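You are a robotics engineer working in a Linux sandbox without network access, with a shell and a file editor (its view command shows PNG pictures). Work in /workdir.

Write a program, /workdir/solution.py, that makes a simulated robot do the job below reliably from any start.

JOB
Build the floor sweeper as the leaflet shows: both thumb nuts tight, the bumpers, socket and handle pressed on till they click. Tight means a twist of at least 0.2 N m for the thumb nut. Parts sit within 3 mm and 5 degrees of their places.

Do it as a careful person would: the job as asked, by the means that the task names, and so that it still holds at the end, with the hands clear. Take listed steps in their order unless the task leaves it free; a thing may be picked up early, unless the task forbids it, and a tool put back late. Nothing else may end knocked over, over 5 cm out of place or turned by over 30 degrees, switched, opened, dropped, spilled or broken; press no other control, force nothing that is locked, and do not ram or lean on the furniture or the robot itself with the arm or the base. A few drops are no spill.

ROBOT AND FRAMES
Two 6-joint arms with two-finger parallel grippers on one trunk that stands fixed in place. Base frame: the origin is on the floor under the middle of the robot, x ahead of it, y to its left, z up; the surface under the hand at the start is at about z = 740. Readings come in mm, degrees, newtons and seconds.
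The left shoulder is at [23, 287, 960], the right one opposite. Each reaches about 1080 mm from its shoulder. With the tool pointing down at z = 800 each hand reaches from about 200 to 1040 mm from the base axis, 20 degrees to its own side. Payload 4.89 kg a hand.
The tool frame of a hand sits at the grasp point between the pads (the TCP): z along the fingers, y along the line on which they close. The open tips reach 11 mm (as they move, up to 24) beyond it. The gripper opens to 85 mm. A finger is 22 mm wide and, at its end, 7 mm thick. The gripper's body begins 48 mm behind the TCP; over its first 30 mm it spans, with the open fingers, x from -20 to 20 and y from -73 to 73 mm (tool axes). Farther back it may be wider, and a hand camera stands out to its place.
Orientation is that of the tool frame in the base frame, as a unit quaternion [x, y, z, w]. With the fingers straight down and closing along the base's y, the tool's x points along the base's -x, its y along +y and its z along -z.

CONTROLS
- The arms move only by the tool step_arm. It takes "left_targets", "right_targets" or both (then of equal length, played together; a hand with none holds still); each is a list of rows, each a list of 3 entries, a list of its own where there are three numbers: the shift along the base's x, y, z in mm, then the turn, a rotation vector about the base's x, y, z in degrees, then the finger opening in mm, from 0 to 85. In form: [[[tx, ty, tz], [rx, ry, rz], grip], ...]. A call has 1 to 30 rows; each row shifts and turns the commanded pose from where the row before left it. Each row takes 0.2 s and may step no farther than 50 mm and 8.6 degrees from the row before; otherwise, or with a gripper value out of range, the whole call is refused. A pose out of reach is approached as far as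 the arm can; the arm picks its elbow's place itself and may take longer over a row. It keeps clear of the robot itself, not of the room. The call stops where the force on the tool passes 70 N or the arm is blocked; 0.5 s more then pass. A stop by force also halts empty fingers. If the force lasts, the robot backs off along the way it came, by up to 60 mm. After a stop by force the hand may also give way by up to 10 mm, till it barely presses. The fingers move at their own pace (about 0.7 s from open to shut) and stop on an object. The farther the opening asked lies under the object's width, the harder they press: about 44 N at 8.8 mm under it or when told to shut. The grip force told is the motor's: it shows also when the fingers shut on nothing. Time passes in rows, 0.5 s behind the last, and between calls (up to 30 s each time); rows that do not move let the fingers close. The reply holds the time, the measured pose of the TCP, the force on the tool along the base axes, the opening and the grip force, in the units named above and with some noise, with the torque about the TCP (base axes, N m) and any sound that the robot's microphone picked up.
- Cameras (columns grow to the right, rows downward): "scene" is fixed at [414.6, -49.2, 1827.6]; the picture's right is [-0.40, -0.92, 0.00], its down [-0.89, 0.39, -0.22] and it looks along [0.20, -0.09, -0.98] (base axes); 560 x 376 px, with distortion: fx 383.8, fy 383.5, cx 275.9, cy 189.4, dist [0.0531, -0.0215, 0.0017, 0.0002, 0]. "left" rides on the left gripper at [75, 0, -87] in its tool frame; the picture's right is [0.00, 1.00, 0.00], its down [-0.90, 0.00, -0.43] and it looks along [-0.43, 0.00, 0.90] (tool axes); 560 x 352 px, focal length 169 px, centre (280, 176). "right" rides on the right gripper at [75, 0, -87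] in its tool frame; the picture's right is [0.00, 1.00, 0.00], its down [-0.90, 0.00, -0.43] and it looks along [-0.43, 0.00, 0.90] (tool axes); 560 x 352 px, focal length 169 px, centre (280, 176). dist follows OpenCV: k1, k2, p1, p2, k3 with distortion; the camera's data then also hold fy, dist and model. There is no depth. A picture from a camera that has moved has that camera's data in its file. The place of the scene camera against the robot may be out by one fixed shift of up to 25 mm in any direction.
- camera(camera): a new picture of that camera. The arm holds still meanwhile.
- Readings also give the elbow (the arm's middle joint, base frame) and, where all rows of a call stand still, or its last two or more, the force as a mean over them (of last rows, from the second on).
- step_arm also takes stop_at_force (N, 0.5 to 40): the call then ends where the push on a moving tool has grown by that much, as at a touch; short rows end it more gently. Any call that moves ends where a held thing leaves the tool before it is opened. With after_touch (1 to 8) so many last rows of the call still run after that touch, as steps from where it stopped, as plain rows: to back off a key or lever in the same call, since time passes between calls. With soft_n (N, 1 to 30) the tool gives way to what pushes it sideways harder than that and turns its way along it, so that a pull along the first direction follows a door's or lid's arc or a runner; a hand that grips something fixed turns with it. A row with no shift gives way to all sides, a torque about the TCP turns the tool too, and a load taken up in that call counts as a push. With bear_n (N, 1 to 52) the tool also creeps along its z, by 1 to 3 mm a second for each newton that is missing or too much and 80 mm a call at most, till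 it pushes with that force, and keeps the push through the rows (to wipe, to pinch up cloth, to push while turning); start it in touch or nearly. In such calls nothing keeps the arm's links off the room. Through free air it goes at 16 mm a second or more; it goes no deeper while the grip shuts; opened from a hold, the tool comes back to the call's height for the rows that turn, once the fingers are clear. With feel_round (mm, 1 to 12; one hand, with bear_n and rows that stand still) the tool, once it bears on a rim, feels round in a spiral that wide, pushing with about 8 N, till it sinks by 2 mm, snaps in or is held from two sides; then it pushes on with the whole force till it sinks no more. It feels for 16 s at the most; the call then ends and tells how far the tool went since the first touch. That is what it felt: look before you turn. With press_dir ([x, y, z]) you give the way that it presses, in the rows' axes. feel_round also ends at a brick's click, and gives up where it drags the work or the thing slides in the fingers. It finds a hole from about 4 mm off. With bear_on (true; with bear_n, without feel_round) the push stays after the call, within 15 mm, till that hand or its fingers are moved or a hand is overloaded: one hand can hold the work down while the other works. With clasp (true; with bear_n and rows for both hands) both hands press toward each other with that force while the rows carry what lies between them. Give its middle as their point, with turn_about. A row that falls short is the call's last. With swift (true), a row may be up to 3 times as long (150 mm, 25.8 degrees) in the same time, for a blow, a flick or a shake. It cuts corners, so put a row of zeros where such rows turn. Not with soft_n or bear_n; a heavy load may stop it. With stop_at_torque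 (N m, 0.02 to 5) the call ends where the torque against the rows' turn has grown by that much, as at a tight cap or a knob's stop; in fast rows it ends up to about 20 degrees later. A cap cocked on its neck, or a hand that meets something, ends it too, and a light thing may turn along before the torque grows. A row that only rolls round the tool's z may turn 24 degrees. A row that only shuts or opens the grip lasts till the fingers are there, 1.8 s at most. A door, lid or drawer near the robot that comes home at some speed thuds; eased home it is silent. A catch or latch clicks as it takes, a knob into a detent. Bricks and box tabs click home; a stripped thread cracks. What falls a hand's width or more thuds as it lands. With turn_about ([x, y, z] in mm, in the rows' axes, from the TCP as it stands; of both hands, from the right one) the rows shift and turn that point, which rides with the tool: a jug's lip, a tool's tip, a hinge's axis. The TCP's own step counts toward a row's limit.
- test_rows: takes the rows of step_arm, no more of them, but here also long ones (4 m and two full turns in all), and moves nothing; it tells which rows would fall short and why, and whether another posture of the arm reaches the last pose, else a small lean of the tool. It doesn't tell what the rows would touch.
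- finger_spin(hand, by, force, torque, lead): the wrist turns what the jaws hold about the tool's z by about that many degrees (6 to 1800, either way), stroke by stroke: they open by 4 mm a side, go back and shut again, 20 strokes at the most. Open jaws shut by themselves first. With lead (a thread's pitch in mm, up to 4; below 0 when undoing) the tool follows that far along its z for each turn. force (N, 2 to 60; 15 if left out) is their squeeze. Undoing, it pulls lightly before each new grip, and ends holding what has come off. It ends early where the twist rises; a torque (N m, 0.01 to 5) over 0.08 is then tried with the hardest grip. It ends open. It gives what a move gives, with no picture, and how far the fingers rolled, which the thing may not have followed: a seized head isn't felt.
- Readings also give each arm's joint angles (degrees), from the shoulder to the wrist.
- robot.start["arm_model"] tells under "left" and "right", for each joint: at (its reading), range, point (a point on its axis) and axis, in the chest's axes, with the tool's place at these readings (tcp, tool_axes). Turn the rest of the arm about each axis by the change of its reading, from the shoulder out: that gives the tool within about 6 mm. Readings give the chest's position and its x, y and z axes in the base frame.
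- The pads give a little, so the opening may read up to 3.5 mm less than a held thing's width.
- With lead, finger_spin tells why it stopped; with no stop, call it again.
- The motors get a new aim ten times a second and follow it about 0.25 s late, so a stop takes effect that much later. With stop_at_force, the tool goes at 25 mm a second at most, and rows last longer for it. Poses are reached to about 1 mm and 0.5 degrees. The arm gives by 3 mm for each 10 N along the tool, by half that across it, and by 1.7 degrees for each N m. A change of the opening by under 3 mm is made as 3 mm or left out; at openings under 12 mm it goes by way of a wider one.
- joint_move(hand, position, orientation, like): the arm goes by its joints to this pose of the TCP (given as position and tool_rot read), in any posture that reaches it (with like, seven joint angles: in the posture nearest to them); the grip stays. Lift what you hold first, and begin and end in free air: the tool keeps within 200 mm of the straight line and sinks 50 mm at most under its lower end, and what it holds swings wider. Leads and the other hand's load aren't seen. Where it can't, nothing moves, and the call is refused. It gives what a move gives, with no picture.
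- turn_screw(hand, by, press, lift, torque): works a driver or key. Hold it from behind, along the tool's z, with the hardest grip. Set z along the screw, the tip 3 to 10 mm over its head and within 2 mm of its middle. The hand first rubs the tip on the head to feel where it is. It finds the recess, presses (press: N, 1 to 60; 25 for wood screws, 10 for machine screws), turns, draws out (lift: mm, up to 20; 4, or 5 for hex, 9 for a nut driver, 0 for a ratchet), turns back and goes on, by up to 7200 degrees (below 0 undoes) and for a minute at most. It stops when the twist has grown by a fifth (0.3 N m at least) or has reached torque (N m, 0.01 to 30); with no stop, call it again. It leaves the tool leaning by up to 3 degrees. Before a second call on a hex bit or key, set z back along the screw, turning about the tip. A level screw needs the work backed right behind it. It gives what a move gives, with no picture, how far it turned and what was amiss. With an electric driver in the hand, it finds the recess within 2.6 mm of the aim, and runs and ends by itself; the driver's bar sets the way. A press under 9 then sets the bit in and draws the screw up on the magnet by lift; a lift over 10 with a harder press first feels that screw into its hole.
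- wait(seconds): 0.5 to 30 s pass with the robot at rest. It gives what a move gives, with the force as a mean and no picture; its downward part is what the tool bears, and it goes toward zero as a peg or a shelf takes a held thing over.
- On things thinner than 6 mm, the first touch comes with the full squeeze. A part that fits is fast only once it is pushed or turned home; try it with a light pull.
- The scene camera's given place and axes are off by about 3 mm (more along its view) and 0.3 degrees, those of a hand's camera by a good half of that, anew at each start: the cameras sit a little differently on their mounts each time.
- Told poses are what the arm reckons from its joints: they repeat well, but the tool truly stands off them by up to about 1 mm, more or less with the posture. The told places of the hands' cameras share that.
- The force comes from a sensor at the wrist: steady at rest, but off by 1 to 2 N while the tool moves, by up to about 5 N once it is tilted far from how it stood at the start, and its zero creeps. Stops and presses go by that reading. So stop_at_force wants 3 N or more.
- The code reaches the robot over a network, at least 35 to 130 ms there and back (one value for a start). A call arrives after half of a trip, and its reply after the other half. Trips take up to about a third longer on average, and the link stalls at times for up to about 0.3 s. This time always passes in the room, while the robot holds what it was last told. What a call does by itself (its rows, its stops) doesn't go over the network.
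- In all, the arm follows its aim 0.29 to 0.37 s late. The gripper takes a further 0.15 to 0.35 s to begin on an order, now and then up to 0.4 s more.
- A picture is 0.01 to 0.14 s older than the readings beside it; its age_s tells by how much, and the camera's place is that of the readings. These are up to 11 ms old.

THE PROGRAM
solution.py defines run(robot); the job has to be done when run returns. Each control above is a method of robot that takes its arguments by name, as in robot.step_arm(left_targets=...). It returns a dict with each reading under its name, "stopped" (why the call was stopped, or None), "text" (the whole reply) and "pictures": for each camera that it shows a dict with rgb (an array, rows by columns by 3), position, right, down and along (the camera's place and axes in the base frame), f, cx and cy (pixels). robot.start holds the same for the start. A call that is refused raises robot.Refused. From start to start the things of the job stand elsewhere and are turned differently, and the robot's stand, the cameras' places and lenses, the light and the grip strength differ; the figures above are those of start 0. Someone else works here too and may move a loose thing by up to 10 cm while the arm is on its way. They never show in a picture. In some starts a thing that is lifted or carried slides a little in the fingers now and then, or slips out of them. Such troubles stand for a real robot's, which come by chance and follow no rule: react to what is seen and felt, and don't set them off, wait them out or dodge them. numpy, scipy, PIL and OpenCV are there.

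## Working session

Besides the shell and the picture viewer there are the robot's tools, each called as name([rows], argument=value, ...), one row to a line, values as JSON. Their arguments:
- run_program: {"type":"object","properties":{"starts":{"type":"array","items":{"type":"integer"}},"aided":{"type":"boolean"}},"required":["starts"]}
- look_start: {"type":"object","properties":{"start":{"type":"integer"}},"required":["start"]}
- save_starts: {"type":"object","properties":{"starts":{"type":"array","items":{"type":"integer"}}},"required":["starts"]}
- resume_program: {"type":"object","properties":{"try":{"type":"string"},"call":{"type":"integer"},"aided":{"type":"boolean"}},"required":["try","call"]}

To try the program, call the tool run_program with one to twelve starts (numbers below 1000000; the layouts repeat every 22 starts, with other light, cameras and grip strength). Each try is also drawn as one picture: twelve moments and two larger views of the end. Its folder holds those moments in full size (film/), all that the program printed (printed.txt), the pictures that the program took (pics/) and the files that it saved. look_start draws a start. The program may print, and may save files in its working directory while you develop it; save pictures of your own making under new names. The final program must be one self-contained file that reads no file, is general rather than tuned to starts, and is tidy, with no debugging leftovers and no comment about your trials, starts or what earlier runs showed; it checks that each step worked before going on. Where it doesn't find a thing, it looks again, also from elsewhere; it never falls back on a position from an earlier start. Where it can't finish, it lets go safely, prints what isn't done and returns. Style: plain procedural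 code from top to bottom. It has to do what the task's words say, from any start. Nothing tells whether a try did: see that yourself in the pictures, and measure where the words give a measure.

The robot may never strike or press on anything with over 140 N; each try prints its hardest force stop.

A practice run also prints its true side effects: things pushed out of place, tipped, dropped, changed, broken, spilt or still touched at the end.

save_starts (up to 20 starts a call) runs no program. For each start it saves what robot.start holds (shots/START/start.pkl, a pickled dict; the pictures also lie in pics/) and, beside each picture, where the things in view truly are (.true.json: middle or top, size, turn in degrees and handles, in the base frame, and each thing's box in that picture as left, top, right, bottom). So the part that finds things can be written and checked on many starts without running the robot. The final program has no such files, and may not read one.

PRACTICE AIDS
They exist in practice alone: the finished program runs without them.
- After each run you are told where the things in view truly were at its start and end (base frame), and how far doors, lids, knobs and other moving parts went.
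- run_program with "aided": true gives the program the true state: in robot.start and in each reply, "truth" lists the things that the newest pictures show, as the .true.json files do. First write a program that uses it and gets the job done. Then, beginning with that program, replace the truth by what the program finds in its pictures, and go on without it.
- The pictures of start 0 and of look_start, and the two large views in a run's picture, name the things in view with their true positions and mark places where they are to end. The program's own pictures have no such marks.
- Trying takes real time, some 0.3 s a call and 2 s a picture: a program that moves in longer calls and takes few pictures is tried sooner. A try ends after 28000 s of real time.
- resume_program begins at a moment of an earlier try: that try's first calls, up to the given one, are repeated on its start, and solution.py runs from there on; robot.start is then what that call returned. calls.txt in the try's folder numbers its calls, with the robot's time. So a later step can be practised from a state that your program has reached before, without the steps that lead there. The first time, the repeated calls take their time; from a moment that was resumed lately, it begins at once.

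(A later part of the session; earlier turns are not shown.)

```bash
cd /workdir && cmp solution.py final_029.py && echo same && wc solution.py && python3 -m py_compile solution.py && echo compiles && grep -nE "open\(|pickle|truth|imwrite|\.save\(|np\.load|TODO|DEBUG" solution.py; ls; ls -dt */ | head
```

```text
same
  2215  14233 111314 solution.py
compiles
__pycache__
build.py
dev.py
devhook.py
e1.py
e10.py
e2.py
e3.py
e4.py
e5.py
e6.py
e7.py
e8.py
e9.py
ed.py
final_024.py
final_029.py
flt.py
geo0.py
lg
lib0.py
lint.py
mont.py
mount0.pkl
p.out
pics
pl.py
pv.py
q.py
runs
shapefit.py
shots
sm.py
solution.py
src
start0
t1.py
t10.py
t11.py
t12.py
t13.py
t14.py
t15.py
t16.py
t17.py
t18.py
t19.py
t2.py
t20.py
t21.py
t22.py
t23.py
t24.py
t25.py
t3.py
t4.py
t5.py
t6.py
t7.py
t8.py
t9.py
v
w22.pkl
zm.py
__pycache__/
runs/
v/
src/
shots/
pics/
start0/
```

```bash
cd /workdir && ls runs | tail -30; for d in $(ls -d runs/029* 2>/dev/null); do echo "== $d"; ls $d | head -20; done | head -60
```

```text
027_start262
027_start263
027_start264
028_start263
028_start266
028_start267
028_start268
028_start269
028_start270
028_start271
028_start272
028_start273
028_start274
028_start285
028_start307
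029_start342
029_start343
029_start344
029_start345
029_start346
029_start347
029_start348
029_start349
029_start350
029_start351
029_start352
029_start353
030_start348
031_start350
032_start344
== runs/029_start342
calls.txt
film
film.png
pics
printed.txt
solution.py
== runs/029_start343
calls.txt
film
film.png
pics
printed.txt
solution.py
== runs/029_start344
calls.txt
film
film.png
pics
printed.txt
solution.py
== runs/029_start345
calls.txt
film
film.png
pics
printed.txt
solution.py
== runs/029_start346
calls.txt
film
film.png
pics
printed.txt
solution.py
== runs/029_start347
calls.txt
film
film.png
pics
printed.txt
solution.py
== runs/029_start348
calls.txt
film
film.png
pics
printed.txt
solution.py
== runs/029_start349
calls.txt
film
film.png
pics
printed.txt
solution.py
== runs/029_start350
calls.txt
film
film.png
```

```bash
cd /workdir && for f in $(find runs -path '*029*' -name printed.txt | sort); do echo "== $f"; cat $f | cut -c1-200 | tail -12; done; tail -70 solution.py
```

```text
== runs/029_start342/printed.txt
The sweeper is built.
== runs/029_start343/printed.txt
roller: the roller is no longer in the fingers
roller: the roller is no longer in the fingers
socket: the socket has to be taken anew
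The sweeper is built.
== runs/029_start344/printed.txt
wheel: the wheel is no longer in the fingers
comb: the comb is no longer in the fingers
The sweeper is built.
== runs/029_start345/printed.txt
pan: the pan is no longer in the fingers
The sweeper is built.
== runs/029_start346/printed.txt
The sweeper is built.
== runs/029_start347/printed.txt
pan: the pan is no longer in the fingers
The sweeper is built.
== runs/029_start348/printed.txt
cover: the cover is no longer in the fingers
nut: the nut is no longer in the fingers
The sweeper is built.
== runs/029_start349/printed.txt
The sweeper is built.
== runs/029_start350/printed.txt
The sweeper is built.
== runs/029_start351/printed.txt
wheel: the hand met something on its way
wheel: the wheel had to be drawn into the open first
comb: the comb is not where it was
The sweeper is built.
== runs/029_start352/printed.txt
The sweeper is built.
== runs/029_start353/printed.txt
wheel: the hand met something on its way
The sweeper is built.
    for each in (hand, other(hand))[:1 + both]:
        lift(each, 45)
    require(abs(proud) < (3 if ROBOT["clicked"] else 0.6), f"the {thing['kind']} does not click home")


# ---------------------------------------------------------------- the job

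def add_part(kind):
    """Builds in one part, or goes on with one that is in the fingers or already in its seat."""
    hand = next((hand for hand in HANDS if ARMS[hand]["held"]), None)
    thing = ARMS[hand]["held"] if hand else locate(kind)
    seat = free_seat(thing)
    if hand or not lies_in(thing, seat):
        hand, seat, lowest = fetch(hand, thing, seat)
        bring_over(hand, seat)
        lower_in(hand, seat, lowest)
    else:
        hand = nearest_hand(middle_of(thing))
        thing["tries"] += 1
    thing.update(pose=base_of(kind) @ seat, state="built")
    try:
        (tighten if kind == "nut" else press_home if kind in FASTENED else check_seated)(hand, thing)
    except SETBACKS:
        thing.update(state="loose", astray=True)
        raise


def withdraw():
    """Takes both hands out of whatever they were at, and out of postures that no way leads from."""
    for hand in HANDS * 2:
        arm = ARMS[hand]
        if not arm["held"] and arm["gap"] > arm["grip"] + 2:
            set_fingers(hand, arm["gap"] + 8)
        if clearance(hand, arm["tool"][None], arm["gap"], laden=True)[0] < 12:
            goal = shifted(arm["aim"], Z * 30) if arm["held"] else backed(arm["aim"], 40)
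            goals = jostled(np.tile(goal, (300, 1, 1)), goal, np.linspace(0, 25, 300)[:, None])
            feel(hand, goals[np.argmax(posture(hand, goals)[0] > 3)], 15)


def clear_hands():
    """Lays down what is still held and takes the hands away."""
    withdraw()
    for hand in sorted(HANDS, key=lambda hand: bool(ARMS[hand]["held"])):
        if ARMS[hand]["held"]:
            put_down(hand)
        park(hand)


def persevere(name, action, tries):
    """Does something, and tries again after a setback; tells whether it worked."""
    for attempt in range(tries):
        try:
            if attempt:
                withdraw()
            action()
            return True
        except SETBACKS as trouble:
            print(f"{name}: {trouble}")
    return False


def run(robot):
    connect(robot)
    left = [kind for kind, seats in SEATS.items() for _ in seats]
    if persevere("looking round", lambda: calibrate(take_stock()), 3):
        while left and persevere(left[0], functools.partial(add_part, left[0]), 12):
            ROBOT["clicked"] = False
            del left[0]
    persevere("clearing the hands", clear_hands, 3)
    print(f"Not built in: {', '.join(left)}." if left else "The sweeper is built.")
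```

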